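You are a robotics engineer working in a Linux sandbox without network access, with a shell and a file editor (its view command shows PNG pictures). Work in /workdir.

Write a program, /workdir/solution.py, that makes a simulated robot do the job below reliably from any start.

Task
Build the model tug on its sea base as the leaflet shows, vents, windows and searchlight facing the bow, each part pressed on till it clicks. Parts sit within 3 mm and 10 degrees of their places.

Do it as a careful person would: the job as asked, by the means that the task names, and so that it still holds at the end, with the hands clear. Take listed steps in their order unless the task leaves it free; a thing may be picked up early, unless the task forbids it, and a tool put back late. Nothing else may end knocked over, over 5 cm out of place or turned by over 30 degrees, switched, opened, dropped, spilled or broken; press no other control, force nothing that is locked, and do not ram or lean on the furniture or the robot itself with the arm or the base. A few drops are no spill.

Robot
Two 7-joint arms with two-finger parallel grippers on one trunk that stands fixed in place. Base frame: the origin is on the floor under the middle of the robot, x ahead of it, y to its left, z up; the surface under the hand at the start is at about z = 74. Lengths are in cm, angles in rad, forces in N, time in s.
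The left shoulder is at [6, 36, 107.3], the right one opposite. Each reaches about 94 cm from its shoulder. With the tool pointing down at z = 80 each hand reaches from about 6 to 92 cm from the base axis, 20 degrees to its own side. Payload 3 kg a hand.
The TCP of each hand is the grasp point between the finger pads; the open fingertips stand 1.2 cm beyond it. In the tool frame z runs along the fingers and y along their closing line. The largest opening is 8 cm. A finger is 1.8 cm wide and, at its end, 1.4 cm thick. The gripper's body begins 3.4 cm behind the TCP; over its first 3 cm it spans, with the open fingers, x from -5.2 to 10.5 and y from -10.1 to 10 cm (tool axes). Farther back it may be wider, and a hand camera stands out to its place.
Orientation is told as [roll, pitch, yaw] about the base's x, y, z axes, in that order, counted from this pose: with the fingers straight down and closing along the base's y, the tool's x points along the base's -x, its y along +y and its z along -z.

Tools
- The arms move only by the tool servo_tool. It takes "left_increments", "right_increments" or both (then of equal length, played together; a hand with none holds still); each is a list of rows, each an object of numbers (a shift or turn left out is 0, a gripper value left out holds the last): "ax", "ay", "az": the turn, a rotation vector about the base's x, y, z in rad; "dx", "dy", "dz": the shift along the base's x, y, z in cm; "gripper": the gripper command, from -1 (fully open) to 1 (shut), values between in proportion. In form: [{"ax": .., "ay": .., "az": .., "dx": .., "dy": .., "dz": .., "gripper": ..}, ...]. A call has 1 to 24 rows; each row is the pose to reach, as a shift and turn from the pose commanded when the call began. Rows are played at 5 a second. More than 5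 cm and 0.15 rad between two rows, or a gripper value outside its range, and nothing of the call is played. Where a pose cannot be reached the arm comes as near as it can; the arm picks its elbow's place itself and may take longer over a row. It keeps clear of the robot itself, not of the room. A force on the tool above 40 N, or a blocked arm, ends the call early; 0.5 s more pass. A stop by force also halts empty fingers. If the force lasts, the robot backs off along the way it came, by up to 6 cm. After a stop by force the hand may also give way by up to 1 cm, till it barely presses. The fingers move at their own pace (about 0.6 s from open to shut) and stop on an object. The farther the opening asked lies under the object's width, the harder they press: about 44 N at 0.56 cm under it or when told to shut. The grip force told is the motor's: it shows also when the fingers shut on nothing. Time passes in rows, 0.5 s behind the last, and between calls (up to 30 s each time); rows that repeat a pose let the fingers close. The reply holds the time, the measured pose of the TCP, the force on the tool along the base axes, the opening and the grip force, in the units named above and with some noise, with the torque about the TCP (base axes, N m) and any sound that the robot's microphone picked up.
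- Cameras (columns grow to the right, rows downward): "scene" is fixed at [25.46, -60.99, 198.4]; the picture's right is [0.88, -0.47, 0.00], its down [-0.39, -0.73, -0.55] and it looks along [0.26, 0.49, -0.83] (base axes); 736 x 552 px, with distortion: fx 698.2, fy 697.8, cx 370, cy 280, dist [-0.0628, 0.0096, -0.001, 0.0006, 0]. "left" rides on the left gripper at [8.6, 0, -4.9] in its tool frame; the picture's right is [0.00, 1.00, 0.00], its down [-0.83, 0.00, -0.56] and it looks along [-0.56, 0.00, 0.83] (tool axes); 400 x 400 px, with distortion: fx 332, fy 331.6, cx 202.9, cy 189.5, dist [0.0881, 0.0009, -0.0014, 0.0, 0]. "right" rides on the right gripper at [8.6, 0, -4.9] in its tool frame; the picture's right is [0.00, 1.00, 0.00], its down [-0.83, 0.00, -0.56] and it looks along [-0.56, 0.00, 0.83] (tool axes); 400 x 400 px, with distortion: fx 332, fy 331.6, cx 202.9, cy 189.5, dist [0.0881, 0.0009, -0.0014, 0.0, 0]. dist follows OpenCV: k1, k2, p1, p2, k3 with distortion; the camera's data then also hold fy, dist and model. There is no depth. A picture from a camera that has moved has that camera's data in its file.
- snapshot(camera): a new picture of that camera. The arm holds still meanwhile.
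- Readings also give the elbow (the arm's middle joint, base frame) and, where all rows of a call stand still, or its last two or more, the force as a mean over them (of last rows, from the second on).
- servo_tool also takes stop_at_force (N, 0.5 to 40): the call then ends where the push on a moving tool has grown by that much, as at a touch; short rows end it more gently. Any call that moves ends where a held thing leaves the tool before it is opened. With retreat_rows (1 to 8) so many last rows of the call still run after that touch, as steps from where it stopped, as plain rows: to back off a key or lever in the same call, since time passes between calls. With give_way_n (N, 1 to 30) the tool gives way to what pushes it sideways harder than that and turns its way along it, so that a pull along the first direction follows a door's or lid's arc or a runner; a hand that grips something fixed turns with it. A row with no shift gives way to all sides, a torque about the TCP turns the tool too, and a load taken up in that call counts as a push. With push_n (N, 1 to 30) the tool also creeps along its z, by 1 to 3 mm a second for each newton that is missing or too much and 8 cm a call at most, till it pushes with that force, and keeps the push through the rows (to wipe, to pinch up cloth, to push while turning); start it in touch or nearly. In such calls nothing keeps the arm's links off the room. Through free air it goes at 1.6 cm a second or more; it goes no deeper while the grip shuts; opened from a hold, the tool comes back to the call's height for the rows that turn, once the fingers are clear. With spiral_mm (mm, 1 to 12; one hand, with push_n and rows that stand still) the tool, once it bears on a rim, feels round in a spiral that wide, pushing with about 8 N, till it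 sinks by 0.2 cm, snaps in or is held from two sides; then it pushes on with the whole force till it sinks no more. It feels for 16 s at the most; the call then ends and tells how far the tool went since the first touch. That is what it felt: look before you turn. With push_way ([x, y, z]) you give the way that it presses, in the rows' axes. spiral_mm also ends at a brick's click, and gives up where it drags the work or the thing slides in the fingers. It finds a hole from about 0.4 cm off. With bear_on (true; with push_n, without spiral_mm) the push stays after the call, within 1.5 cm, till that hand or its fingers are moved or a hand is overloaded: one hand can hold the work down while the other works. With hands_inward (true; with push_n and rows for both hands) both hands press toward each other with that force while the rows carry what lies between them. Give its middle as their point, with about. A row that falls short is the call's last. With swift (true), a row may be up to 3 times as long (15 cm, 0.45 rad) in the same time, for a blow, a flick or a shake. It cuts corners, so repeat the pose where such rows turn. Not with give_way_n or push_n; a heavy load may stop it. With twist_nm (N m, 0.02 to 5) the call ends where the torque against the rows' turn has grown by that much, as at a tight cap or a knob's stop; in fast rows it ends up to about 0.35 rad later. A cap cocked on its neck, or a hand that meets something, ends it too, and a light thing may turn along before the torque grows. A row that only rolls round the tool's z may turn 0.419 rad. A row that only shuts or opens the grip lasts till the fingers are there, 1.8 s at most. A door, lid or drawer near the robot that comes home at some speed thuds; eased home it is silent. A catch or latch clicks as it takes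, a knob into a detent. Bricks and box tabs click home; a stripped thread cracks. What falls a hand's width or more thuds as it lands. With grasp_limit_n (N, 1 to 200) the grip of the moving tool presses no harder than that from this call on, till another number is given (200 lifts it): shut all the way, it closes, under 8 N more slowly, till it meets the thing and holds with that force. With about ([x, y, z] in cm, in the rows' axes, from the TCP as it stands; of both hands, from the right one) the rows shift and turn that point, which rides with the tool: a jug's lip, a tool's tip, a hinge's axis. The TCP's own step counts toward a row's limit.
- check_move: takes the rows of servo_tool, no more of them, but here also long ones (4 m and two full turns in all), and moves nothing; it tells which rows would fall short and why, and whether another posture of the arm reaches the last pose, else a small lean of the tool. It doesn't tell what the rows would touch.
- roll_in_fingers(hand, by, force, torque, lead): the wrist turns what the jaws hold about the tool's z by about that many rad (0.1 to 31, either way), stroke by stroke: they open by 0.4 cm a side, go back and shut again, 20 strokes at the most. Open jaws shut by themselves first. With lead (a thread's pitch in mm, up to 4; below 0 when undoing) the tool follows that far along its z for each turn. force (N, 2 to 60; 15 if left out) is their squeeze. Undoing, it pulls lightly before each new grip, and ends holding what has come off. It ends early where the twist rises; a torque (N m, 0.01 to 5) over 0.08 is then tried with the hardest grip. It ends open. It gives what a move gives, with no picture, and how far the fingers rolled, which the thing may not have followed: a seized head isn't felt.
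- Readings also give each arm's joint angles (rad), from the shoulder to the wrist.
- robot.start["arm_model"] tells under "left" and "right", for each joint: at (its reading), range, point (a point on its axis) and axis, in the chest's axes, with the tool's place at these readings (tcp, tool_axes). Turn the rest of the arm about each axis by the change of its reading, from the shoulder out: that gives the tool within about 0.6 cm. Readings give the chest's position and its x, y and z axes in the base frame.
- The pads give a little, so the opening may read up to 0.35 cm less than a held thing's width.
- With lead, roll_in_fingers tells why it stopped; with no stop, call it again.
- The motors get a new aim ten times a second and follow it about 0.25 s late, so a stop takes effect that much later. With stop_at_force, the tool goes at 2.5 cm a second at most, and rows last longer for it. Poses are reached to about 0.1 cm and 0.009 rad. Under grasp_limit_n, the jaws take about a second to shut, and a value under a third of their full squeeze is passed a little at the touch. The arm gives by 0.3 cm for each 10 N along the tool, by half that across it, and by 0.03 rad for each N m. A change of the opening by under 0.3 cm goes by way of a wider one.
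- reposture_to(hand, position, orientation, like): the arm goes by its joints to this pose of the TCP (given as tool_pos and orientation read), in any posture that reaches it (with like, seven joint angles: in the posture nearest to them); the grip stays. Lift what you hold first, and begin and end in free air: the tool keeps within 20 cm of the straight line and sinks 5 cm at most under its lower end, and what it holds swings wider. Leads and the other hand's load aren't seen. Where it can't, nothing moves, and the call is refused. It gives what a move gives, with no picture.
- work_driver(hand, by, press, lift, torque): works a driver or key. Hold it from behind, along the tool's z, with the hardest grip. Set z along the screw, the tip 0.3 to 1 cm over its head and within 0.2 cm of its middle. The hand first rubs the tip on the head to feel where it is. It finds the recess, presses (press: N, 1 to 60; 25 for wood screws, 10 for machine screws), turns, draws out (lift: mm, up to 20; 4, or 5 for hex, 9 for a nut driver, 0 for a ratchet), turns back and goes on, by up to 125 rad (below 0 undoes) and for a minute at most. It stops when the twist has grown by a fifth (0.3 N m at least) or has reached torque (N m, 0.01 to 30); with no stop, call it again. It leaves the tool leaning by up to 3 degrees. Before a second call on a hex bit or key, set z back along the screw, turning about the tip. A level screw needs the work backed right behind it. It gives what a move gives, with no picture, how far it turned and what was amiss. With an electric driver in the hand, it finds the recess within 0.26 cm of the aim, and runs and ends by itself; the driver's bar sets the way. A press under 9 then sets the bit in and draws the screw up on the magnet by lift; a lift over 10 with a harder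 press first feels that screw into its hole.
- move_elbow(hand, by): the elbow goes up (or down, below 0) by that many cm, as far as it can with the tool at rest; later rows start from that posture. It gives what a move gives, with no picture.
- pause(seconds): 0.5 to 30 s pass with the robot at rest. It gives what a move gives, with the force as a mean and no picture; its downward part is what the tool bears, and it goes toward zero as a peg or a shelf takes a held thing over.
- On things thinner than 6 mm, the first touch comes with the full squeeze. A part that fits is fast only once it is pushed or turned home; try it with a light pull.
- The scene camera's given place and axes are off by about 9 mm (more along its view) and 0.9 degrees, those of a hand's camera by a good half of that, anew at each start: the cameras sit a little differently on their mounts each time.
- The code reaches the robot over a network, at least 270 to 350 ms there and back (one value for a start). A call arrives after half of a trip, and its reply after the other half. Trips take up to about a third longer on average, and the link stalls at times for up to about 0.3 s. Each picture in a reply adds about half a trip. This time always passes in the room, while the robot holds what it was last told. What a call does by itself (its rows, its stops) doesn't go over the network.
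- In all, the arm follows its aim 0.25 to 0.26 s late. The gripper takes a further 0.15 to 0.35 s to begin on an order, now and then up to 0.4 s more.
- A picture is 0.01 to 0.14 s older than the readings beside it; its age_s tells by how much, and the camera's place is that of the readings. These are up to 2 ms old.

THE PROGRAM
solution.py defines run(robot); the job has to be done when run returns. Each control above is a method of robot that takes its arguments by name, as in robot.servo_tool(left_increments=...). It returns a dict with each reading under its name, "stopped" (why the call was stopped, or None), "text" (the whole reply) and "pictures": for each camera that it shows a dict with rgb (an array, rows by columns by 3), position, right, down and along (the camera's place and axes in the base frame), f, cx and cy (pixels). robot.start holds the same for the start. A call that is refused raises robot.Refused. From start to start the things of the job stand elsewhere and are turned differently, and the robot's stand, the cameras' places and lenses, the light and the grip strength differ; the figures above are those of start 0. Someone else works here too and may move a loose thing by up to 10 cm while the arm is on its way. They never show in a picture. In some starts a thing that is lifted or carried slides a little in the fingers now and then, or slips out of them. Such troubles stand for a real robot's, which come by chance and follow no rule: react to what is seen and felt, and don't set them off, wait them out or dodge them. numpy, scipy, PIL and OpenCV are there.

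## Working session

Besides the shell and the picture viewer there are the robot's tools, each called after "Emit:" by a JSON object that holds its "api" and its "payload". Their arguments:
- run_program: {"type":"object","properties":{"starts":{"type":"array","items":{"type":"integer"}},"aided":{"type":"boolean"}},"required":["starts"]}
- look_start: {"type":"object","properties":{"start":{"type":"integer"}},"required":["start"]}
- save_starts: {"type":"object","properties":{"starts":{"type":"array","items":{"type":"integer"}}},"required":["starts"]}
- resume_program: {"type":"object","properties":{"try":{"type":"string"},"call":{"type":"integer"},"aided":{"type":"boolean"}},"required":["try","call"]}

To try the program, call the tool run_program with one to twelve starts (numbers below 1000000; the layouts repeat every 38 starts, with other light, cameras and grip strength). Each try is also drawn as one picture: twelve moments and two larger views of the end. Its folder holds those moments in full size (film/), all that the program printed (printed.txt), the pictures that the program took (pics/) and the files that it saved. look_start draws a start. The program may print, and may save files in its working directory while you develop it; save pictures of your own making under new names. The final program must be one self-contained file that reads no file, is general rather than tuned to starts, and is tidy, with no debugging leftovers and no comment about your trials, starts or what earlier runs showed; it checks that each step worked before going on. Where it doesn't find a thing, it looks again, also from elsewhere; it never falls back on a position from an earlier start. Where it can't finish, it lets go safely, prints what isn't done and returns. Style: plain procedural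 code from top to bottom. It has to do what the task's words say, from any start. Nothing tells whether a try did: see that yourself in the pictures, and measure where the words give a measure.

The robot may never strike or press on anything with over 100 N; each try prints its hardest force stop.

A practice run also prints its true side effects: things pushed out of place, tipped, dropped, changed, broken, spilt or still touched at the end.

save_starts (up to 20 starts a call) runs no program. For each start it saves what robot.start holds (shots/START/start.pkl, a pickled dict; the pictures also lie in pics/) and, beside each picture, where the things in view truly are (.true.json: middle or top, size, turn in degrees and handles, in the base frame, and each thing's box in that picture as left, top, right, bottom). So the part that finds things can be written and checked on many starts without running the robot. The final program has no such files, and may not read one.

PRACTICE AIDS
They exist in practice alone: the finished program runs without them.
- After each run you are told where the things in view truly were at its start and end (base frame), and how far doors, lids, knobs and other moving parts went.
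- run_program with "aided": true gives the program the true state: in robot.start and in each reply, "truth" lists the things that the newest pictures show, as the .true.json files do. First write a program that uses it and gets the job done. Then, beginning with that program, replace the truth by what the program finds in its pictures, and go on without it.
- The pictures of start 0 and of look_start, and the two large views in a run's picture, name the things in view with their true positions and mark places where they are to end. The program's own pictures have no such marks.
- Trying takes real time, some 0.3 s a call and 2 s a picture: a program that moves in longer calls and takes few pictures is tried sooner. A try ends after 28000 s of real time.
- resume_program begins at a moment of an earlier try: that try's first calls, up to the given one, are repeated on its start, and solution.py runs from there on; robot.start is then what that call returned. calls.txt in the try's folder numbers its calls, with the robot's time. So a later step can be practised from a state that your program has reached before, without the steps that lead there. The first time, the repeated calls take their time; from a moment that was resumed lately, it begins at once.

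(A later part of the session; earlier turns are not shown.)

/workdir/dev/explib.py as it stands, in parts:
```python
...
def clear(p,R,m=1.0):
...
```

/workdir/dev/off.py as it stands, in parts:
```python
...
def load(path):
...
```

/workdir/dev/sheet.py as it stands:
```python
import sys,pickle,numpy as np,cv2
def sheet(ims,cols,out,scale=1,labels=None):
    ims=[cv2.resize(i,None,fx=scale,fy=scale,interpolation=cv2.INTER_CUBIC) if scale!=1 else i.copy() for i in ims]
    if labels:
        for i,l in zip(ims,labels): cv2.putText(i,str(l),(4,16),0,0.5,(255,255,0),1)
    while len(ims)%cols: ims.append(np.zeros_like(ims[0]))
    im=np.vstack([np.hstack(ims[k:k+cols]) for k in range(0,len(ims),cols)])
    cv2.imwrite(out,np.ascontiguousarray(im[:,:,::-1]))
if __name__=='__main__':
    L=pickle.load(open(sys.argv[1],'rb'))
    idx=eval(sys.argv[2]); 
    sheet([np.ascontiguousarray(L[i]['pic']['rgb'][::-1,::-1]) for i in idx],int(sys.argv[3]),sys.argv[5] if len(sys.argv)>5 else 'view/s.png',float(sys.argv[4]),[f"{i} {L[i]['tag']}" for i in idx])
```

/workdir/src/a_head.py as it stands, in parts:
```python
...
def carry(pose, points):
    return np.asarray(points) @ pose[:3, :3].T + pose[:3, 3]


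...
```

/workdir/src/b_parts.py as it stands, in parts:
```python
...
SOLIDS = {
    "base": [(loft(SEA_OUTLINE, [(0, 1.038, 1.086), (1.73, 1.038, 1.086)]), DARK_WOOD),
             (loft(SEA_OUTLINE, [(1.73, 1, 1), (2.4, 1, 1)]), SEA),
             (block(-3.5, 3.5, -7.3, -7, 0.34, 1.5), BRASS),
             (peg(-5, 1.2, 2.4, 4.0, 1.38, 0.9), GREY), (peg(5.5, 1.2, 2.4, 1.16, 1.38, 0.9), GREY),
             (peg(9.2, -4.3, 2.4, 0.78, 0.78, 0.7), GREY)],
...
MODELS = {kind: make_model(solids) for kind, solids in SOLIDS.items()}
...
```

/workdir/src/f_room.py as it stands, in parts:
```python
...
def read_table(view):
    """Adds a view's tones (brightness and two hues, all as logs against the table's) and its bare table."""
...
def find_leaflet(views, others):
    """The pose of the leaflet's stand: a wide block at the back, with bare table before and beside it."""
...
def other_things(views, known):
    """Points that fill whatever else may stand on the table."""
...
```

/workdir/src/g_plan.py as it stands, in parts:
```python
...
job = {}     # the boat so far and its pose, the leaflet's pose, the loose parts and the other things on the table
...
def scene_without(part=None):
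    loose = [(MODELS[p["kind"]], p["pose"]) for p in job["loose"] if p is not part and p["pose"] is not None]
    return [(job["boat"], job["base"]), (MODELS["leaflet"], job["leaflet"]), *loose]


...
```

```bash
cd /workdir && cat src/f_room.py src/g_plan.py
```

```text
# ---------------------------------------------------------------- what stands on the table

TONES = np.float32([[1 / 3, 1, 0], [1 / 3, -1, 1], [1 / 3, 0, -1]])


def read_table(view):
    """Adds a view's tones (brightness and two hues, all as logs against the table's) and its bare table."""
    logs = np.log(cv2.GaussianBlur(view["rgb"].astype(np.float32), (0, 0), 0.8) + 6)
    tones = logs @ TONES
    soft = cv2.GaussianBlur(logs, (0, 0), 1.0)
    smooth = np.hypot(cv2.Sobel(soft, -1, 1, 0), cv2.Sobel(soft, -1, 0, 1)).max(2) / 8 < 0.028
    rows, columns = smooth.shape
    pixels = np.mgrid[0:rows:4, 0:columns:4][::-1].reshape(2, -1).T
    own = render(fingers_in(view), camera_of(view)[:3, 3], rays_through(view, pixels))[0] < np.inf
    view["hidden"] = cv2.resize(cv2.dilate(own.reshape(rows // 4, -1).astype(np.uint8), np.ones((5, 5))),
                                (columns, rows)) > 0
    grey = smooth & ~view["hidden"] & (np.abs(tones[..., 1:] + 0.08).max(2) < 0.2)
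    spots = on_plane(view, pixels, TABLE_Z)
    usual = grey[::4, ::4].ravel() & (np.abs(spots[:, :2] - (62, 0)) < (26, 34)).all(1)
    if usual.sum() > 150:
        rig["table"][view["hand"]] = np.median(tones[::4, ::4].reshape(-1, 3)[usual], axis=0)
    view["tones"] = tones = tones - rig["table"].get(view["hand"], np.median(tones[grey], axis=0))
    like = grey & (np.abs(tones[..., 1:]).max(2) < 0.09) & (np.abs(tones[..., 0] - 0.1) < 0.9)
    _, patches, stats, _ = cv2.connectedComponentsWithStats(cv2.erode(like.astype(np.uint8), np.ones((3, 3))))
    large = stats[:, cv2.CC_STAT_AREA] > (8 * view["lens"][0, 0] / (camera_of(view)[2, 3] - TABLE_Z)) ** 2
    view["bare"] = large[patches] & (patches > 0)
    return view


CELL = 0.3
GRID = np.moveaxis(np.mgrid[34:104:CELL, -58:58:CELL], 0, -1)


def sample(view, key, points):
    """A view's map at the pixels of some points, and which of them the view shows."""
    pixels = project(view, points)
    shown = inside(view, pixels, 1)
    columns, rows = np.moveaxis(np.where(shown[..., None], pixels + 0.5, 0).astype(int), -1, 0)
    return view[key][rows, columns], shown & ~view["hidden"][rows, columns]


def at_height(places, z):
    return np.concatenate([places, np.full((*places.shape[:-1], 1), z)], -1)


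def guess_base(views):
    """The sea base's rough pose, bow either way, from where the views see blue at the sea's height."""
    blue, seen = 0, 0
    for view in views:
        tones, shown = sample(view, "tones", at_height(GRID, TABLE_Z + 2.4))
        blue, seen = blue + (shown & (tones[..., 1] < -0.1)), seen + shown
    sea = cv2.blur((blue > 0.5 * np.maximum(seen, 2)).astype(np.float32), (9, 9)) > 0.5
    count, patches, stats, _ = cv2.connectedComponentsWithStats(sea.astype(np.uint8))
    if count < 2 or stats[1:, cv2.CC_STAT_AREA].max() * CELL ** 2 < 200:
        return None
    places = GRID[patches == 1 + stats[1:, cv2.CC_STAT_AREA].argmax()]
    way = np.linalg.eigh(np.cov(places.T))[1][:, 1]
    return upright(*places.mean(0), TABLE_Z, np.arctan2(way[1], way[0]))


def carve(views, points):
    """Which points no view looks through to the bare table, and how many views show each."""
    free, seen = False, 0
    for view in views:
        bare, shown = sample(view, "bare", points)
        free, seen = free | (bare & shown), seen + shown
    return ~free & (seen > 0), seen


def covered(scene, places, margin):
    """Which places on the table lie under the things of a scene."""
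    under = np.zeros(places.shape[:-1], bool)
    for model, pose in scene:
        sides = ConvexHull(carry(pose, model["corners"])[:, :2]).equations
        near = np.linalg.norm(places - carry(pose, model["middle"])[:2], axis=-1) < model["radius"] + margin
        under[near] |= (places[near] @ sides[:, :2].T + sides[:, 2]).max(1) < margin
    return under


def skin_of(model, count):
    """Points spread over a model's outside, and the faces that they lie on."""
    chance, points, faces = np.random.default_rng(0), [], []
    for way in unit(block(-1, 1, -1, 1, -0.8, 0.8)):
        origin = model["middle"] + 5 * model["radius"] * way
        rays = unit(chance.uniform(model["low"], model["high"], (count, 3)) - origin)
        depth, face = cast(model, np.eye(4), origin, rays)
        points.extend(origin + rays[face >= 0] * depth[face >= 0, None])
        faces.extend(face[face >= 0])
    chosen = chance.permutation(len(points))[:count]
    return np.array(points)[chosen], np.array(faces)[chosen]


def alike(tones, colours):
    """How well tones in a picture match expected colours, from 0 to 1."""
    return np.exp(-0.5 * (((tones - np.log(colours + 0.02) @ TONES) / (0.42, 0.17, 0.2)) ** 2).sum(-1))


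def likeness(model, pose, views, others):
    """How well the views show a thing in its colours at a pose, with bare table round it; from 0 to 1."""
    inner, outer = [0.0], [0.5]
    for view in views:
        outline = project(view, carry(pose, model["corners"]))
        low, high = outline.min(0) - 8, outline.max(0) + 8
        pixels = np.mgrid[low[0]:high[0]:44j, low[1]:high[1]:44j].reshape(2, -1).T.round().astype(int)
        pixels = pixels[inside(view, pixels)]
        pixels = pixels[~view["hidden"][pixels[:, 1], pixels[:, 0]]]
        if len(pixels):
            origin, rays = camera_of(view)[:3, 3], rays_through(view, pixels)
            (depth, colours), behind = render([(model, pose)], origin, rays), render(others, origin, rays)[0]
            tones = view["tones"][pixels[:, 1], pixels[:, 0]]
            match = alike(tones, colours)
            inner.extend(match[depth < behind])
            outer.extend(np.abs(tones[np.isinf(depth) & np.isinf(behind), 1:]).max(1) < 0.1)
    return np.mean(inner) * (0.5 + 0.5 * np.mean(outer))


def views_of(model, pose, views, most):
    """The views that show a thing from nearest."""
    middle = carry(pose, model["middle"])
    showing = [view for view in views if sample(view, "bare", middle)[1]]
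    return sorted(showing, key=lambda view: np.linalg.norm(camera_of(view)[:3, 3] - middle))[:most]


def rough_poses(model, stance, yaws, places, views):
    """For each place, the yaw at which the model's colours show best in the views, and how well."""
    points, faces = skin_of(model, 110)
    normals = model["planes"][faces, :3] @ stance[:3, :3].T
    points, colours = carry(stance, points), lit(model["colours"][faces], normals[:, 2])
    scores, counts = np.zeros((2, len(yaws), len(places)))
    places = at_height(places, TABLE_Z)
    for view in views:
        shown = np.flatnonzero(sample(view, "bare", places)[1])
        eye = camera_of(view)[:3, 3] - places[shown]
        for i, yaw in enumerate(yaws if len(shown) else ()):
            facing = unit(eye) @ turn(UP * yaw) @ normals.T > 0.25
            kept = facing.any(0)
            tones, seen = sample(view, "tones", places[shown, None] + points[kept] @ turn(UP * yaw).T)
            seen &= facing[:, kept]
            scores[i, shown] += (alike(tones, colours[kept]) * seen).sum(1)
            counts[i, shown] += seen.sum(1)
    scores /= counts + 25
    return scores.max(0), yaws[scores.argmax(0)]


def search(kind, views, others, stances=(np.eye(4),)):
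    """Where the views show a part on the table, clear of the other things: (certainty, pose), the best first."""
    model, found = MODELS[kind], []
    taken = (carve(views, at_height(GRID, TABLE_Z + 0.6))[0] & ~covered(others, GRID, 0.8)).astype(np.uint8)
    depth = cv2.distanceTransform(taken, cv2.DIST_L2, 3) * CELL
    for stance in stances:
        size = np.ptp(carry(stance, model["corners"][model["corners"][:, 2] < 4])[:, :2], axis=0)
        radius = int((np.hypot(*size) / 2 + 1.8) / CELL)
        ring = cv2.circle(np.zeros((2 * radius + 1, 2 * radius + 1)), (radius, radius), radius, 1)
        alone = 1 - cv2.filter2D(taken.astype(float), -1, ring / ring.sum())
        likely = (depth > 0.3 * size.min()) & (alone > 0.55)
        if size.min() > 3:
            likely[::2], likely[:, ::2] = False, False
        places, yaws = GRID[likely], np.arange(0, 2 * np.pi, min(1.6 / size.max(), 0.8))
        scores = rough_poses(model, stance, yaws[::4], places, views)[0] * alone[likely]
        kept = np.argsort(-scores)[:150]
        scores, best = rough_poses(model, stance, yaws, places[kept], views)
        places, scores = places[kept], scores * alone[likely][kept]
        for _ in range(4):
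            if scores.max(initial=0) > 0.1:
                k = scores.argmax()
                found.append(settle(kind, upright(*places[k], TABLE_Z, best[k]) @ stance, views, others))
                scores[np.linalg.norm(places - places[k], axis=1) < 2] = 0
    return sorted(found, key=lambda entry: -entry[0])


def find_leaflet(views, others):
    """The pose of the leaflet's stand: a wide block at the back, with bare table before and beside it."""
    taken, seen = carve(views, at_height(GRID, TABLE_Z + 0.6))
    ahead, aside = np.mgrid[-40:41, -84:85] * CELL
    block_part = (ahead > -0.8) & (np.abs(aside) < 22.8)
    border = (ahead > -3) & ~block_part
    evidence = np.where((seen > 0) & ~covered(others, GRID, 0.8), 2.0 * taken - 1, 0)
    scores = cv2.filter2D(evidence, -1, block_part / block_part.sum() - border / border.sum(),
                          borderType=cv2.BORDER_CONSTANT)
    if scores.max() < 1:
        return None
    x, y = GRID.reshape(-1, 2)[scores.argmax()]
    views = [view for view in views if sample(view, "bare", np.array([x, y, TABLE_Z + 4]))[1]]
    # Things that stand close before it look like a part of its block, so its front may lie farther back.
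    fits = [fit_pose(MODELS["leaflet"], upright(x + back, y, TABLE_Z, 0), views, others, (6, 3, 2))
            for back in np.arange(-0.5, 10, 0.8)]
    return max(fits, key=lambda fit: fit[1])[0]


def other_things(views, known):
    """Points that fill whatever else may stand on the table."""
    places = GRID[::3, ::3]
    places = places[carve(views, at_height(places, TABLE_Z + 0.6))[0] & ~covered(known, places, 2.5)]
    columns = np.stack([at_height(places, TABLE_Z + z) for z in np.arange(2.5, 21, 1.2)])
    filled, seen = carve(views, columns)
    return columns[np.logical_and.accumulate(filled | (seen == 0))]


def settle(kind, pose, views, others):
    """Fits a part on the table to the views, trying it turned as well: (certainty, pose)."""
    model, fits = MODELS[kind], []
    views = views_of(model, pose, views, 5)
    foot = shifted(np.eye(4), carry(pose, model["middle"]))
    for quarter in LOOKALIKES.get(kind, (0,)):
        turned = foot @ upright(0, 0, 0, quarter * np.pi / 2) @ inverse(foot) @ pose
        fitted, share = fit_pose(model, turned, views, others, (18, 9, 4, 2) if model["radius"] > 6 else (8, 4, 2))
        fits.append((share * likeness(model, fitted, views, others), fitted))
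    return max(fits, key=lambda entry: entry[0])


# ---------------------------------------------------------------- planning grips and paths

job = {}     # the boat so far and its pose, the leaflet's pose, the loose parts and the other things on the table
GAP = 1.8    # how much wider than a part the fingers open to take it
RELEASE_GAP = 1.2
HOVER = 2.0  # the height over its seat from which a part is lined up
PITCHES, ROLLS = np.radians([0, 10, -10, 20, -20, 30, -30, 40]), np.radians([0, 8, -8, 15, -15, 22, -22])


def scene_without(part=None):
    loose = [(MODELS[p["kind"]], p["pose"]) for p in job["loose"] if p is not part and p["pose"] is not None]
    return [(job["boat"], job["base"]), (MODELS["leaflet"], job["leaflet"]), *loose]


def cloud(model, pose):
    if "cloud" not in model:
        model["cloud"] = np.vstack([model["corners"], skin_of(model, int(200 * model["radius"]))[0]])
    return carry(pose, model["cloud"])


def obstacles(part=None):
    return np.vstack([job["others"], *[cloud(*thing) for thing in scene_without(part)]])


def gaps(pose, boxes, points):
    """How far each of some boxes, given in a pose's frame, stays from the points and from the table."""
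    local = carry(inverse(pose), points)
    local = local[((local > boxes[:, 0].min(0) - 3) & (local < boxes[:, 1].max(0) + 3)).all(1)][:, None]
    apart = np.maximum(boxes[:, 0] - local, local - boxes[:, 1]).max(2).min(0, initial=3)
    return apart, (boxes * pose[2, :3]).min(1).sum(1) + pose[2, 3] - TABLE_Z


def awkwardness(hand, pose, width, points):
    """The cost of working at a tool pose, and of the way in and out; infinite where the hand cannot."""
    spare, room = np.inf, np.inf
    for shift in (0 * UP, -3 * pose[:3, 2], 3 * UP, 9 * UP - 4 * pose[:3, 2]):
        spare = min(spare, reach_to_spare(hand, shifted(pose, shift)))
        if spare < 0.7:
            return np.inf
        apart, above = gaps(shifted(pose, shift), hand_boxes(width), points)
        room = min(room, 4 * apart[:6].min(), apart[6:].min(), above[6:].min())
        if room < 0.6:
            return np.inf
    return 0.15 * max(0, 5 - spare) + 0.8 * max(0, 2 - room)


def seats_of(kind, seat):
    """The poses in which a part fits its seat."""
    count = SYMMETRY.get(kind, 1)
    return [upright(*seat, 2 * np.pi * k / count) for k in range(count)]


def best_seat(hand, held, kind, seat, width, points):
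    """The easiest way to seat a part that lies so in the hand: (cost, its pose on the base)."""
    return min(((awkwardness(hand, job["base"] @ pose @ inverse(held), width + RELEASE_GAP, points), pose)
                for pose in seats_of(kind, seat)), key=lambda entry: entry[0])


def grips_for(kind, pose):
    """Ways to take a standing part, as (cost, the tool's pose in its frame, width), the plainest first."""
    grips = []
    for rank, (angle, height, width) in enumerate(GRIPS[kind]):
        for yaw, pitch, roll in product(np.radians([angle + 90, angle - 90]), PITCHES, ROLLS):
            grip = pose_of(UP * height, turn(UP * yaw) @ turn((0, pitch, 0)) @ turn((roll, 0, 0)) @ TOOL_DOWN)
            lowest = gaps(shifted(grip, UP * TABLE_Z), hand_boxes(width + GAP), np.zeros((0, 3)))[1][:6].min()
            raised = max(0, 0.15 - lowest)
            if raised < 0.45 or width > 3.5 and raised < 0.7:
                cost = 2 * abs(pitch) + (4 if kind == "hull" else 12) * abs(roll) + (kind not in ROUND) * 1.5 * rank
                grips.append((cost, shifted(grip, UP * raised), width))
    return sorted(grips, key=lambda entry: entry[0])


def plan_grip(part, pose, seat):
    """The best way to take a part at a pose: hand, grip and width, and whether it can go straight to its seat."""
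    kind, points, best = part["kind"], obstacles(part), None
    around = np.vstack([points, cloud(MODELS[kind], pose)])
    around = around[np.linalg.norm(around[:, :2] - pose[:2, 3], axis=1) < 30]
    at_seat = points[np.linalg.norm(points[:, :2] - carry(job["base"], seat)[:2], axis=1) < 30]
    for cost, grip, width in grips_for(kind, pose):
        for hand in HANDS:
            total = cost + 0.01 * abs(pose[1, 3] - 36 * SIDE[hand])
            if total < (best["cost"] if best else np.inf):
                total += awkwardness(hand, pose @ grip, min(width + GAP, 7.6), around)
            if total < (best["cost"] if best else np.inf):
                seating = best_seat(hand, inverse(grip), kind, seat, width, at_seat)[0]
                total += min(seating, 4)
                if total < (best["cost"] if best else np.inf):
                    best = dict(cost=total, hand=hand, grip=grip, width=width, direct=seating < 4)
    return best


def plan_rest(hand, part, held, width, seat):
    """A free place on the table where a held part can be put down and taken again the right way."""
    points, model, best = obstacles(part), MODELS[part["kind"]], (np.inf, None)
    places = GRID[::8, ::8][job["bare"][::8, ::8]]
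    room = cKDTree(points[:, :2]).query(places)[0] - np.hypot(*model["high"][:2])
    merit = np.minimum(room, 9) - 0.15 * np.linalg.norm(places - (54, 8 * SIDE[hand]), axis=1) - 100 * (room < 2.5)
    for _ in range(6):
        k = merit.argmax()
        for yaw in yaw_of(job["base"]) + np.arange(8) * np.pi / 4 if merit[k] > -50 else ():
            pose = upright(*places[k], TABLE_Z, yaw)
            cost = awkwardness(hand, pose @ inverse(held), width + RELEASE_GAP, points)
            again = plan_grip(part, pose, seat) if cost < best[0] else None
            if again and cost + again["cost"] < best[0]:
                best = cost + again["cost"], pose
        if best[0] < 2.5:
            break
        merit[np.linalg.norm(places - places[k], axis=1) < 8] = -100
    return best[1]


def travel(hand, goal, width=None, load=None):
    """Moves the tool up, across and down to a pose, clear of everything. load is the part that it holds."""
    start, points = tool_pose(hand), obstacles(load)
    boxes = hand_boxes(max(opening(hand), width or 0))
    if load:
        corners = carry(load["held"], MODELS[load["kind"]]["corners"])
        boxes = np.vstack([boxes, [[corners.min(0), corners.max(0)]]])
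    best = (0.3, None)
    for rise, bend in product((0, 2, 4, 7, 10, 14, 18, 23), (False, True)):
        ends = [shifted(pose, UP * (max(start[2, 3], goal[2, 3]) + rise - pose[2, 3])) for pose in (start, goal)]
        drawn_in = [shifted(pose, (min(0, 62 - pose[0, 3]), 0, 0)) for pose in ends]
        way = [ends[0], *drawn_in * bend, ends[1]]
        room = 2.0
        for pose in path_through(hand, way, 0.7):
            room = min(room, np.min(gaps(pose, boxes, points)), 3 * reach_to_spare(hand, pose) + 2)
            if room <= best[0]:
                break
        best = max(best, (room, way), key=lambda entry: entry[0])
        if room >= 2.0:
            break
    way = best[1]
    return (way is not None and (way[0][2, 3] < start[2, 3] + 0.3 or move(hand, way[0]))
            and move(hand, *way[1:], width=width) and (way[-1][2, 3] < goal[2, 3] + 0.3 or move(hand, goal, pace=0.6)))
```

```bash
cd /workdir && cat src/h_job.py dev/tail.py dev/off.py dev/t4.py
```

```text
# ---------------------------------------------------------------- looking round

LOOK_Z = 103.0
SURVEY = [(42, 10, 0.0), (44, 30, 0.0), (52, 10, 0.9), (70, 8, 0.1), (71, 32, -0.1), (60, 38, -1.2)]
SURE = 0.27  # the certainty from which a part counts as seen


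def look(hand):
    view = read_table(take_view(hand))
    rig["pose"][hand] = view["tool"]
    return view


def park_pose(hand):
    return tool_at((38, 44 * SIDE[hand], 105), -0.9 * SIDE[hand])


def park(hand):
    if np.linalg.norm(tool_pose(hand)[:3, 3] - park_pose(hand)[:3, 3]) > 2:
        return travel(hand, park_pose(hand), 8) if "others" in job else move(hand, park_pose(hand), width=8)
    return True


def look_from(hand, poses):
    """Views from those of the poses that the hand gets to."""
    park(OTHER[hand])
    go = travel if "others" in job else move
    return [look(hand) for pose in poses if reach_to_spare(hand, pose) > 0.5 and go(hand, pose, width=8)]


def survey(aside=0):
    """Views of the whole table from both hands; aside varies the viewpoints."""
    return [view for hand in HANDS for view in look_from(hand, [
        tool_at((x - 3 * aside, SIDE[hand] * (y + 3 * aside), LOOK_Z), SIDE[hand] * (yaw - 0.3 * aside))
        for x, y, yaw in SURVEY])]


def calibrate(views):
    """Finds the sea base, and on it how each camera truly sits on its hand. Adds its views to the others."""
    guess = guess_base(views)
    if guess is None:
        return None
    for hand in HANDS[::-1]:
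        middle, _ = wrist_window(hand, guess[:3, 3])
        views += look_from(hand, [aimed_at(hand, guess[:3, 3] + 2 * UP, 28, middle + SIDE[hand] * yaw, pitch)
                                  for yaw, pitch in ((-1.9, 0.15), (0, 0), (1.9, 0.15))])
    guess, fits = guess_base(views), []
    for yaw in (0, np.pi):
        rig["trim"] = {hand: np.eye(4) for hand in HANDS}
        fit = fit_pose(MODELS["base"], guess @ upright(0, 0, 0, yaw), views, (), (30, 20, 12, 6, 3, 2), trimmed=HANDS)
        fits.append((*fit, rig["trim"]))
    pose, share, rig["trim"] = max(fits, key=lambda fit: fit[1])
    return pose if share > 0.68 else None


def map_table():
    """Looks over the table till it knows the base, the leaflet's stand and all else that stands there."""
    views = [read_table(view_of(hand, rig["start"]["pictures"][hand])) for hand in HANDS]
    for attempt in range(3):
        views += survey(attempt)
        job["base"] = calibrate(views)
        job["leaflet"] = None if job["base"] is None else find_leaflet(views, [(job["boat"], job["base"])])
        if job["leaflet"] is not None:
            break
        views = []
    else:
        return False
    for part in sorted(job["loose"], key=lambda part: -MODELS[part["kind"]]["radius"]):
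        spot(part, views)
    job["others"] = other_things(views, scene_without())
    taken, seen = carve(views, at_height(GRID, TABLE_Z + 0.6))
    job["bare"] = cv2.erode((~taken & (seen > 1)).astype(np.uint8), np.ones((15, 15))) > 0
    return True


def spot(part, views):
    """Seeks a part in some views, and tells whether it is there."""
    found = search(part["kind"], views, scene_without(part))
    if found and found[0][0] > SURE:
        part.update(pose=found[0][1], views=views_of(MODELS[part["kind"]], found[0][1], views, 4), socket=False)
    else:
        part["pose"] = None
    return part["pose"] is not None


def seek(part):
    """Looks for a part round where it last was, then over the whole table."""
    if part["last"] is not None:
        hand = "left" if part["last"][1] > 0 else "right"
        target = np.r_[part["last"][:2], TABLE_Z]
        heading = np.arctan2(*(target - shoulder(hand))[1::-1])
        poses = [aimed_at(hand, target, 36, heading + yaw, -0.1) for yaw in (-0.8, 0, 0.8)]
        if spot(part, look_from(hand, poses)):
            return True
    return spot(part, survey(1)) or spot(part, survey(-1))


def recheck(part, view):
    """Refits a loose part to a close view, and tells whether it is still about where it was."""
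    kind, others = part["kind"], scene_without(part)
    certainty, pose = settle(kind, part["pose"], [view], others)
    if certainty < SURE:
        part.update(last=part["pose"][:3, 3], pose=None)
        return False
    part["views"] = [view] + part["views"] * int(np.linalg.norm((pose - part["pose"])[:3, 3]) < 0.4)
    pose = settle(kind, pose, part["views"], others)[1]
    if kind in ROUND:
        pose = upright(*pose[:3, 3], yaw_of(part["pose"]))
    change, part["pose"] = inverse(part["pose"]) @ pose, pose
    return np.linalg.norm(change[:3, 3]) < 0.8 and abs(yaw_of(change)) < 0.2


def refit_boat(views, others=()):
    """Refits the boat to some views, and tells whether it is still about where it was."""
    pose, share = fit_pose(job["boat"], job["base"], views, [*scene_without()[1:], *others], (9, 4, 2, 2),
                           (0.3, 0.3, 1e-4, 1e-5, 1e-5, 0.02))
    if share > 0.5:
        job["base"] = pose
    return share > 0.5


# ---------------------------------------------------------------- handling a part

def holds(hand, part):
    return abs(opening(hand) - part["width"]) < 0.4 and opening(hand) > 0.1


def refit_held(part, view, doubt):
    """Refits how a part lies in the fingers, and tells whether the view shows it so."""
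    pose, share = fit_pose(MODELS[part["kind"]], view["tool"] @ part["held"], [view], scene_without(part),
                           (12, 6, 3, 2), doubt, view["tool"][:3, :3])
    if share > 0.4:
        part["held"] = inverse(view["tool"]) @ pose
    return share > 0.4


def pick_up(part, plan):
    """Takes a part by a planned grip and lifts it. Tells whether it is in the hand."""
    hand, grip, model = plan["hand"], plan["grip"], MODELS[part["kind"]]
    back = (model["high"][2] - grip[2, 3] + 3.5) * grip[:3, 2] / grip[2, 2]
    wide = min(plan["width"] + GAP, 7.6)
    if not (park(OTHER[hand]) and travel(hand, part["pose"] @ shifted(grip, back), wide)
            and recheck(part, look(hand))):
        return False
    if move(hand, part["pose"] @ grip, stop_at_force=8):
        set_opening(hand, 0)
        if -0.45 < opening(hand) - plan["width"] < 0.7 and opening(hand) > 0.1:
            part.update(held=inverse(tool_pose(hand)) @ part["pose"], width=opening(hand), last=part["pose"][:3, 3],
                        pose=None)
            move(hand, shifted(tool_pose(hand), 3 * UP), pace=0.4)
            if holds(hand, part) and refit_held(part, look(hand), (0.15, 0.15, 0.04, 0.03, 0.03, 0.05)):
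                return True
            move(hand, shifted(tool_pose(hand), -2.9 * UP), stop_at_force=4)
        set_opening(hand, wide)
    move(hand, shifted(tool_pose(hand), -4 * tool_pose(hand)[:3, 2]), pace=0.4)
    return False


def socket_yaw(part, view, pose):
    """How the square socket in a round part's underside is turned in the part's frame, or None."""
    square = np.moveaxis(np.mgrid[-2:2:0.025, -2:2:0.025], 0, -1)
    tones, _ = sample(view, "tones", carry(pose, at_height(square, 0)))
    hue = (np.log(SOLIDS[part["kind"]][0][1]) @ TONES)[1:]
    coloured = (tones[..., 1:] @ hue / (hue @ hue) > 0.5).astype(np.uint8)
    outlines = cv2.findContours(coloured, cv2.RETR_EXTERNAL, cv2.CHAIN_APPROX_NONE)[0]
    if not outlines:
        return None
    face = cv2.fillConvexPoly(np.zeros_like(coloured), cv2.convexHull(max(outlines, key=cv2.contourArea)), 1)
    face = cv2.erode(face, cv2.getStructuringElement(cv2.MORPH_ELLIPSE, (17, 17))) > 0
    if not face.any():
        return None
    dark = face & (tones[..., 0] < np.mean(np.percentile(tones[face, 0], (10, 70))))
    count, patches, stats, _ = cv2.connectedComponentsWithStats(dark.astype(np.uint8))
    if count < 2:
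        return None
    hole = square[patches == 1 + stats[1:, cv2.CC_STAT_AREA].argmax()] @ (1, 1j)
    hole -= hole.mean()
    corners = np.sum(hole ** 4) / np.sum(np.abs(hole) ** 4)
    return np.angle(-corners) / 4 if abs(corners) > 0.25 and 0.4 < len(hole) * 0.025 ** 2 < 1.4 else None


def read_socket(hand, part):
    """Shows a round part's underside to the other hand, to learn how its socket is turned."""
    side, other = SIDE[hand], OTHER[hand]
    ready = tool_at((50, 14 * side, 104), 0)
    shown = tool_at((50, 12 * side, 104), 0, (-side * np.pi / 2, 0, 0))
    if not (travel(hand, ready, load=part) and move(hand, shown) and holds(hand, part)):
        return False
    for distance, pitch in ((16, -0.97), (18, -0.8), (15, -1.05)):
        viewpoint = aimed_at(other, (shown @ part["held"])[:3, 3], distance, side * np.pi / 2, pitch)
        move(other, shifted(viewpoint, (0, -8 * side, 0)), viewpoint)
        yaw = socket_yaw(part, look(other), tool_pose(hand) @ part["held"])
        if yaw is not None:
            part.update(held=part["held"] @ upright(0, 0, 0, yaw), socket=True)
            break
    move(other, shifted(viewpoint, (0, -12 * side, 0)), park_pose(other))
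    return move(hand, ready) and part["socket"]


def let_go(hand, part):
    """Opens the fingers round a part and draws them back along themselves."""
    set_opening(hand, min(part["width"] + RELEASE_GAP, 8))
    move(hand, shifted(tool_pose(hand), -3.5 * tool_pose(hand)[:3, 2]), pace=0.3)
    part["held"] = None


def put_down(hand, part, seat):
    """Stands a held part on a free place of the table."""
    pose = plan_rest(hand, part, part["held"], part["width"], seat)
    if pose is None or not travel(hand, shifted(pose, HOVER * UP) @ inverse(part["held"]), load=part):
        return False
    refit_held(part, look(hand), SLIDING)
    move(hand, shifted(pose, -0.3 * UP) @ inverse(part["held"]), stop_at_force=3)
    let_go(hand, part)
    part.update(pose=pose, views=[])
    return True


SLIDING = (0.2, 0.05, 0.05, 0.01, 0.03, 0.01)


def clicks(since):
    """How many more joints have snapped home than have popped loose, from some sound on."""
    return rig["heard"][since:].count("snap") - rig["heard"][since:].count("pop")


def press_on(hand, part, place):
    """Lines a held part up over its place on the boat and presses it on. Tells whether it clicked."""
    def over(height):
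        return shifted(job["base"] @ place, height * UP) @ inverse(part["held"])

    if not travel(hand, over(HOVER), load=part):
        return False
    view = look(hand)
    refit_held(part, view, SLIDING)
    if part["kind"] not in ("hull", "deckhouse"):
        refit_boat([view], [(MODELS[part["kind"]], view["tool"] @ part["held"])])
    move(hand, over(1.15))
    look(hand)
    move(hand, over(1.05))
    since = len(rig["heard"])
    for force, feel in ((8, {}), (14, {}), (20, {}), (14, {"spiral_mm": 3}), (25, {"spiral_mm": 3})):
        servo(hand, [{}] * 5, push_n=force, push_way=[0, 0, -1], **feel)
        if clicks(since) > 0:
            return True
    move(hand, over(HOVER), pace=0.3)
    return False


def add_to_boat(part, place):
    job["loose"].remove(part)
    job["solids"] += [(carry(place, points), colour) for points, colour in SOLIDS[part["kind"]]]
    job["boat"] = make_model(job["solids"])


def fit_part(kind, seat):
    """Brings a loose part of a kind to its seat, with as many new tries as it needs. Tells whether it is on."""
    part = min((part for part in job["loose"] if part["kind"] == kind), key=lambda part: part["pose"] is None)
    for _ in range(10):
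        if part["pose"] is None and not seek(part):
            return False
        plan = plan_grip(part, part["pose"], seat)
        if plan is None:
            return False
        hand = plan["hand"]
        if kind in ("hull", "deckhouse"):
            middle, _ = wrist_window(hand, job["base"][:3, 3])
            yaw = coordinates(hand, job["base"] @ upright(*seat, 0) @ plan["grip"])[3]
            refit_boat(look_from(hand, [aimed_at(hand, carry(job["base"], seat), 22, yaw)]))
        if not pick_up(part, plan):
            continue
        if kind not in ROUND or part["socket"] or read_socket(hand, part):
            cost, place = best_seat(hand, part["held"], kind, seat, part["width"], obstacles(part))
            for _ in range(2 if cost < np.inf else 0):
                if holds(hand, part) and press_on(hand, part, place):
                    let_go(hand, part)
                    add_to_boat(part, place)
                    return True
        if holds(hand, part):
            if not put_down(hand, part, seat):
                return False
        else:
            part.update(last=tool_pose(hand)[:3, 3], held=None)
    return False


# ---------------------------------------------------------------- the job

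def run(robot):
    rig.update(robot=robot, start=robot.start, reading={}, pose={}, heard=[], table={},
               trim={hand: np.eye(4) for hand in HANDS})
    note(robot.start)
    rig["mount"] = {hand: inverse(tool_pose(hand)) @ camera_frame(robot.start["pictures"][hand]) for hand in HANDS}
    job.clear()
    job.update(solids=list(SOLIDS["base"]), boat=MODELS["base"],
               loose=[dict(kind=kind, pose=None, last=None, held=None, socket=False) for _, kind, _ in STEPS])
    if not map_table():
        print("Not done: the sea base or the leaflet was not found.")
        return
    for number, (name, kind, seat) in enumerate(STEPS):
        if not fit_part(kind, seat):
            print("Not done:", ", ".join(step[0] for step in STEPS[number:]))
            break
    for hand in HANDS:
        park(hand)


# ================================================================ development only
import pickle as _pk, time as _time, traceback as _tb, sys as _sys
np.set_printoptions(precision=2, suppress=True, linewidth=200)
_LOG, _TXT, _DEPTH, _TRUTH, _N = [], [], [0], {}, [0]
_KIND = {'model sea base': 'base', 'model hull': 'hull', 'deckhouse': 'deckhouse', 'wheelhouse': 'wheelhouse', 'wheelhouse roof': 'roof', 'cowl vent': 'vent', 'model smokestack': 'smokestack', 'lifeboat': 'lifeboat', 'model winch': 'winch', 'model mast': 'mast', 'model buoy': 'buoy'}
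def _say(*a): _TXT.append(f"{_N[0]:3d} {_T[0]:5.0f} " + " " * _DEPTH[0] + " ".join(str(x) for x in a))
_T = [0.0]
def _p(pose): return "None" if pose is None else f"{pose[:3, 3]} y{np.degrees(yaw_of(pose)):.1f} t{np.degrees(tilt_of(pose)):.1f}"
def _tool(h, pose): c = coordinates(h, pose); return f"{c[:3]} y{np.degrees(c[3]):.0f} l{np.degrees(c[4:6]).round(0)}"
def _true(kind, pose):
    ts = [t for t in _TRUTH.get("now") or [] if _KIND.get(t["name"]) == kind]
    if not ts or pose is None: return ""
    m = carry(pose, MODELS[kind]["middle"]); t = min(ts, key=lambda t: np.linalg.norm(m - t["centre"])); n = SYMMETRY.get(kind, 1)
    return f"| err {m - t['centre']} y{np.degrees(wrap(n * (yaw_of(pose) - np.radians(t['yaw']))) / n):.1f} tilt {t['tilt']}"
class _Robot:
    def __init__(s, r): s.r = r; s.start = r.start; s.Refused = r.Refused
    def __getattr__(s, name):
        def call(**kw):
            _N[0] += 1
            out = getattr(s.r, name)(**kw)
            _T[0] = out.get("time_s", _T[0])
            if name == "snapshot": _TRUTH["now"] = out.get("truth")
            if name != "snapshot":
                extra = [l[:150] for l in out["text"].split("\n") if not l.startswith(("left", "right", "time", "chest", "stops so"))]
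                h = "left" if "left_increments" in kw or kw.get("hand") == "left" else "right"
                opts = {k: v for k, v in kw.items() if "increments" not in k and k != "push_way"}
                if extra or out.get("stopped") or "push_n" in kw:
                    _say("  >", name[:5], h[0], opts, out.get(h + "_tool_pos"), "F", out.get(h + "_wrist_force"), "w", out.get(h + "_gripper_width"), out.get("stopped") or "", extra)
            return out
        return call
def _state():
    return dict(base=job.get("base"), leaflet=job.get("leaflet"), built=len(STEPS) - len(job["loose"]), solids=list(job["solids"]),
                loose=[{k: v for k, v in p.items() if k != "views"} for p in job["loose"]])
_take = take_view
def take_view(hand):
    v = _take(hand); f = _sys._getframe(2); tag = []
    while f and len(tag) < 3:
        if f.f_code.co_name not in ("look", "wrapped", "look_from", "<listcomp>"): tag.append(f.f_code.co_name)
        f = f.f_back
    _LOG.append(dict(v, tag=" ".join(tag[:1]), call=_N[0], truth=_TRUTH.get("now"), state=_state(), q=rig["reading"][hand + "_joint angles"])); v["n"] = len(_LOG) - 1
    return v
def _wrap(name, before=None, after=None):
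    if name not in globals(): return
    fn = globals()[name]
    def wrapped(*a, **k):
        if before: _say(name, before(*a, **k))
        _DEPTH[0] += 1
        try: out = fn(*a, **k)
        finally: _DEPTH[0] -= 1
        if after:
            text = after(out, *a, **k)
            if text is not None: _say(name, "->", text)
        return out
    globals()[name] = wrapped
_SH = [0, 0]
_wrap("fit_pose", after=lambda o, *a, **k: _SH.__setitem__(0, round(o[1], 2)))
_wrap("settle", after=lambda o, *a, **k: _SH.__setitem__(1, round(o[0], 2)))
_wrap("search", after=lambda o, kind, *a, **k: f"{kind} " + " ".join(f"{c:.2f}{p[:2, 3].round(0)}" for c, p in o[:4]))
_wrap("calibrate", after=lambda o, v: f"{_p(o)} {[(rig['trim'][h][:3, 3], turn_vector(rig['trim'][h]) * 100) for h in HANDS]}")
_wrap("find_leaflet", after=lambda o, *a: _p(o))
_wrap("fit_part", before=lambda kind, *a: f"=========== {kind}", after=lambda o, *a: o)
_wrap("seek", before=lambda part: part["kind"], after=lambda o, part: _p(part["pose"]))
_wrap("plan_grip", after=lambda o, part, pose, seat: None if _sys._getframe(2).f_code.co_name == "plan_rest" else o and f"{_p(pose)} {o['hand']} cost {o['cost']:.1f} direct {o['direct']} w{o['width']} {_tool(o['hand'], pose @ o['grip'])}")
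_wrap("plan_rest", after=lambda o, *a: _p(o))
_wrap("recheck", after=lambda o, part, v: f"{o} #{v['n']} cert {_SH[1]} {_p(part['pose'])} {_true(part['kind'], part['pose'])}")
_wrap("refit_held", after=lambda o, part, v, *a: f"{o} #{v['n']} share {_SH[0]} w{opening(v['hand'])} {part['held'][:3, 3]} {_true(part['kind'], v['tool'] @ part['held'])}")
_wrap("refit_boat", after=lambda o, vs, *a: f"{o} #{[v['n'] for v in vs]} share {_SH[0]} {_p(job['base'])} {_true('base', job['base'])}")
_wrap("socket_yaw", after=lambda o, part, v, pose: f"#{v['n']} {o if o is None else np.degrees(o).round(1)}")
_wrap("travel", after=lambda o, h, g, *a, **k: None if o else f"FAILED {h} {_tool(h, g)} at {_tool(h, tool_pose(h))}")
_wrap("move", after=lambda o, h, *g, **k: None if o else f"short {h} {_tool(h, g[-1])} at {_tool(h, tool_pose(h))} q {np.array(rig['reading'][h + '_joint angles'])}")
_wrap("pick_up", after=lambda o, part, plan: None if o else f"False w{opening(plan['hand'])}")
_wrap("press_on", before=lambda h, part, place: "to " + _tool(h, job["base"] @ place @ inverse(part["held"])), after=lambda o, *a: o)
_wrap("put_down", after=lambda o, *a: o)
for _name in globals().get("_EXTRA", ()): _wrap(_name, after=lambda o, *a, **k: o)
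_run = run
def run(robot):
    try: _run(_Robot(robot))
    except Exception: _say(_tb.format_exc()); print("CRASH")
    finally:
        open("trace.txt", "w").write("\n".join(_TXT) + "\n")
        _pk.dump(dict(log=_LOG, start={k: v for k, v in robot.start.items()}, mount=rig["mount"], trim=rig["trim"], others=job.get("others"), bare=job.get("bare")), open("log.pkl", "wb"))
        print("heard", rig["heard"].count("snap"), "snap", rig["heard"].count("pop"), "pop")
import pickle,sys,glob,time,os
import numpy as np
np.set_printoptions(precision=3,suppress=True,linewidth=170)
sys.path.insert(0,'/workdir/dev')
from sheet import sheet
for f in sorted(glob.glob('/workdir/src/*.py')): exec(compile(open(f).read(),f,'exec'))
KIND={'model sea base':'base','model hull':'hull','deckhouse':'deckhouse','wheelhouse':'wheelhouse','wheelhouse roof':'roof','cowl vent':'vent','model smokestack':'smokestack','lifeboat':'lifeboat','model winch':'winch','model mast':'mast','model buoy':'buoy'}
def load(path):
    D=pickle.load(open(path,'rb'))
    rig.update(start=D['start'],mount=D['mount'],trim=D.get('trim') or {h:np.eye(4) for h in HANDS},reading=dict(D['start']),heard=[],table={},pose={})
    T={}
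    for v in D['log']:
        for t in v.get('truth') or []:
            if t['name'] in KIND and not any(k==KIND[t['name']] and np.hypot(*(p[:2,3]-t['centre'][:2]))<1 for k,p in T.values()):
                T[len(T)]=(KIND[t['name']],upright(*t['centre'][:2],74,np.radians(t['yaw'])))
    return D['log'],list(T.values())
def flip(im): return np.ascontiguousarray(im[::-1,::-1])
def overlay(v,scene,w=None,at=None,sc=2,others=()):
    im=cv2.resize(np.clip(v['rgb']*1.2,0,255).astype(np.uint8),None,fx=sc,fy=sc,interpolation=cv2.INTER_CUBIC)
    for m,p in scene:
        px=visible_edges(m,p,v,others,2)[1]
        for u in ((px+0.5)*sc-0.5).round().astype(int): im[u[1],u[0]]=(0,255,0)
    if w:
        c=(project(v,at)*sc).clip(w*sc,(400-w)*sc).astype(int); im=im[c[1]-w*sc:c[1]+w*sc,c[0]-w*sc:c[0]+w*sc]
    return flip(im)
exec(open('dev/off.py').read())
for path in sys.argv[1:]:
    L,T=load(path); V=[read_table(v) for v in L if v['tag'] in('start','survey','base')]
    job.clear(); job.update(solids=list(SOLIDS["base"]), boat=MODELS["base"],base=[p for k,p in T if k=='base'][0],loose=[dict(kind=k,pose=p,socket=True) for k,p in T if k!='base'])
    job['leaflet']=find_leaflet(V,[(job['boat'],job['base'])]); job['others']=other_things(V,scene_without())
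    taken, seen = carve(V, at_height(GRID, TABLE_Z + 0.6)); job["bare"] = cv2.erode((~taken & (seen > 1)).astype(np.uint8), np.ones((15, 15))) > 0
    print(path,job['leaflet'][:2,3],len(job['others']))
    for name,kind,seat in STEPS:
        part=[p for p in job['loose'] if p['kind']==kind][0]; t=time.time()
        o=plan_grip(part,part['pose'],seat)
        if o is None: print('  ',name,'NONE',part['pose'][:2,3])
        elif o['cost']>1.5:
            c=coordinates(o['hand'],part['pose']@o['grip']); print('  ',name,part['pose'][:2,3],o['hand'],round(o['cost'],1),o['direct'],o['width'],np.degrees(c[3:6]).round(),round(time.time()-t,1),end=' ')
            if not o['direct']: r=plan_rest(o['hand'],part,inverse(o['grip']),o['width'],seat); print('rest',r if r is None else r[:2,3],round(time.time()-t,1),end='')
            print()
        job['loose']=[p for p in job['loose'] if p is not part]; job["solids"] += [(carry(upright(*seat,0), points), colour) for points, colour in SOLIDS[kind]]; job["boat"] = make_model(job["solids"])
```

View /workdir/start0/pics/000_scene.png

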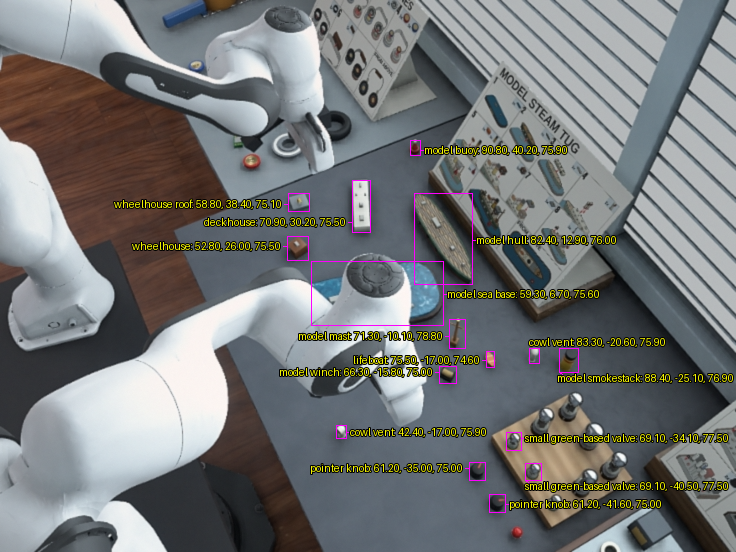

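```bash
cd /workdir && cat > dev/t5.py <<'EOF'
exec(open('dev/off.py').read())
ims=[]
for path in sys.argv[1:]:
    L,T=load(path); V=[read_table(v) for v in L if v['tag'] in('start','survey','base')]
    job.clear(); job.update(solids=list(SOLIDS["base"]), boat=MODELS["base"],base=[p for k,p in T if k=='base'][0],loose=[dict(kind=k,pose=p,socket=True) for k,p in T if k!='base'])
    job['leaflet']=find_leaflet(V,[(job['boat'],job['base'])]); job['others']=other_things(V,scene_without())
    S=4
    im=np.full((70*S+40,116*S,3),255,np.uint8)
    def px(p): return (int((58-p[1])*S),int((110-p[0])*S))
    for m,p in scene_without():
        h=carry(p,m['corners'])[:,:2]; h=h[ConvexHull(h).vertices]
        cv2.polylines(im,[np.array([px(q) for q in h])],True,(0,150,0),1)
    for q in job['others']:
        t=(q[2]-74)/21
        cv2.circle(im,px(q),1,(int(255*t),0,int(255*(1-t))),-1)
    ims.append(im)
sheet(ims,2,'tmp_others.png') if 0 else cv2.imwrite('tmp_others.png',np.vstack([np.hstack(ims[i:i+2]) for i in range(0,len(ims),2)])[...,::-1])
EOF
OPENBLAS_NUM_THREADS=1 python3 dev/t5.py runs/009_start{0,3,5,8,11,16}/log.pkl; cat dev/sheet.py
```

```text
import sys,pickle,numpy as np,cv2
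def sheet(ims,cols,out,scale=1,labels=None):
    ims=[cv2.resize(i,None,fx=scale,fy=scale,interpolation=cv2.INTER_CUBIC) if scale!=1 else i.copy() for i in ims]
    if labels:
        for i,l in zip(ims,labels): cv2.putText(i,str(l),(4,16),0,0.5,(255,255,0),1)
    while len(ims)%cols: ims.append(np.zeros_like(ims[0]))
    im=np.vstack([np.hstack(ims[k:k+cols]) for k in range(0,len(ims),cols)])
    cv2.imwrite(out,np.ascontiguousarray(im[:,:,::-1]))
if __name__=='__main__':
    L=pickle.load(open(sys.argv[1],'rb'))
    idx=eval(sys.argv[2]); 
    sheet([np.ascontiguousarray(L[i]['pic']['rgb'][::-1,::-1]) for i in idx],int(sys.argv[3]),sys.argv[5] if len(sys.argv)>5 else 'view/s.png',float(sys.argv[4]),[f"{i} {L[i]['tag']}" for i in idx])
```

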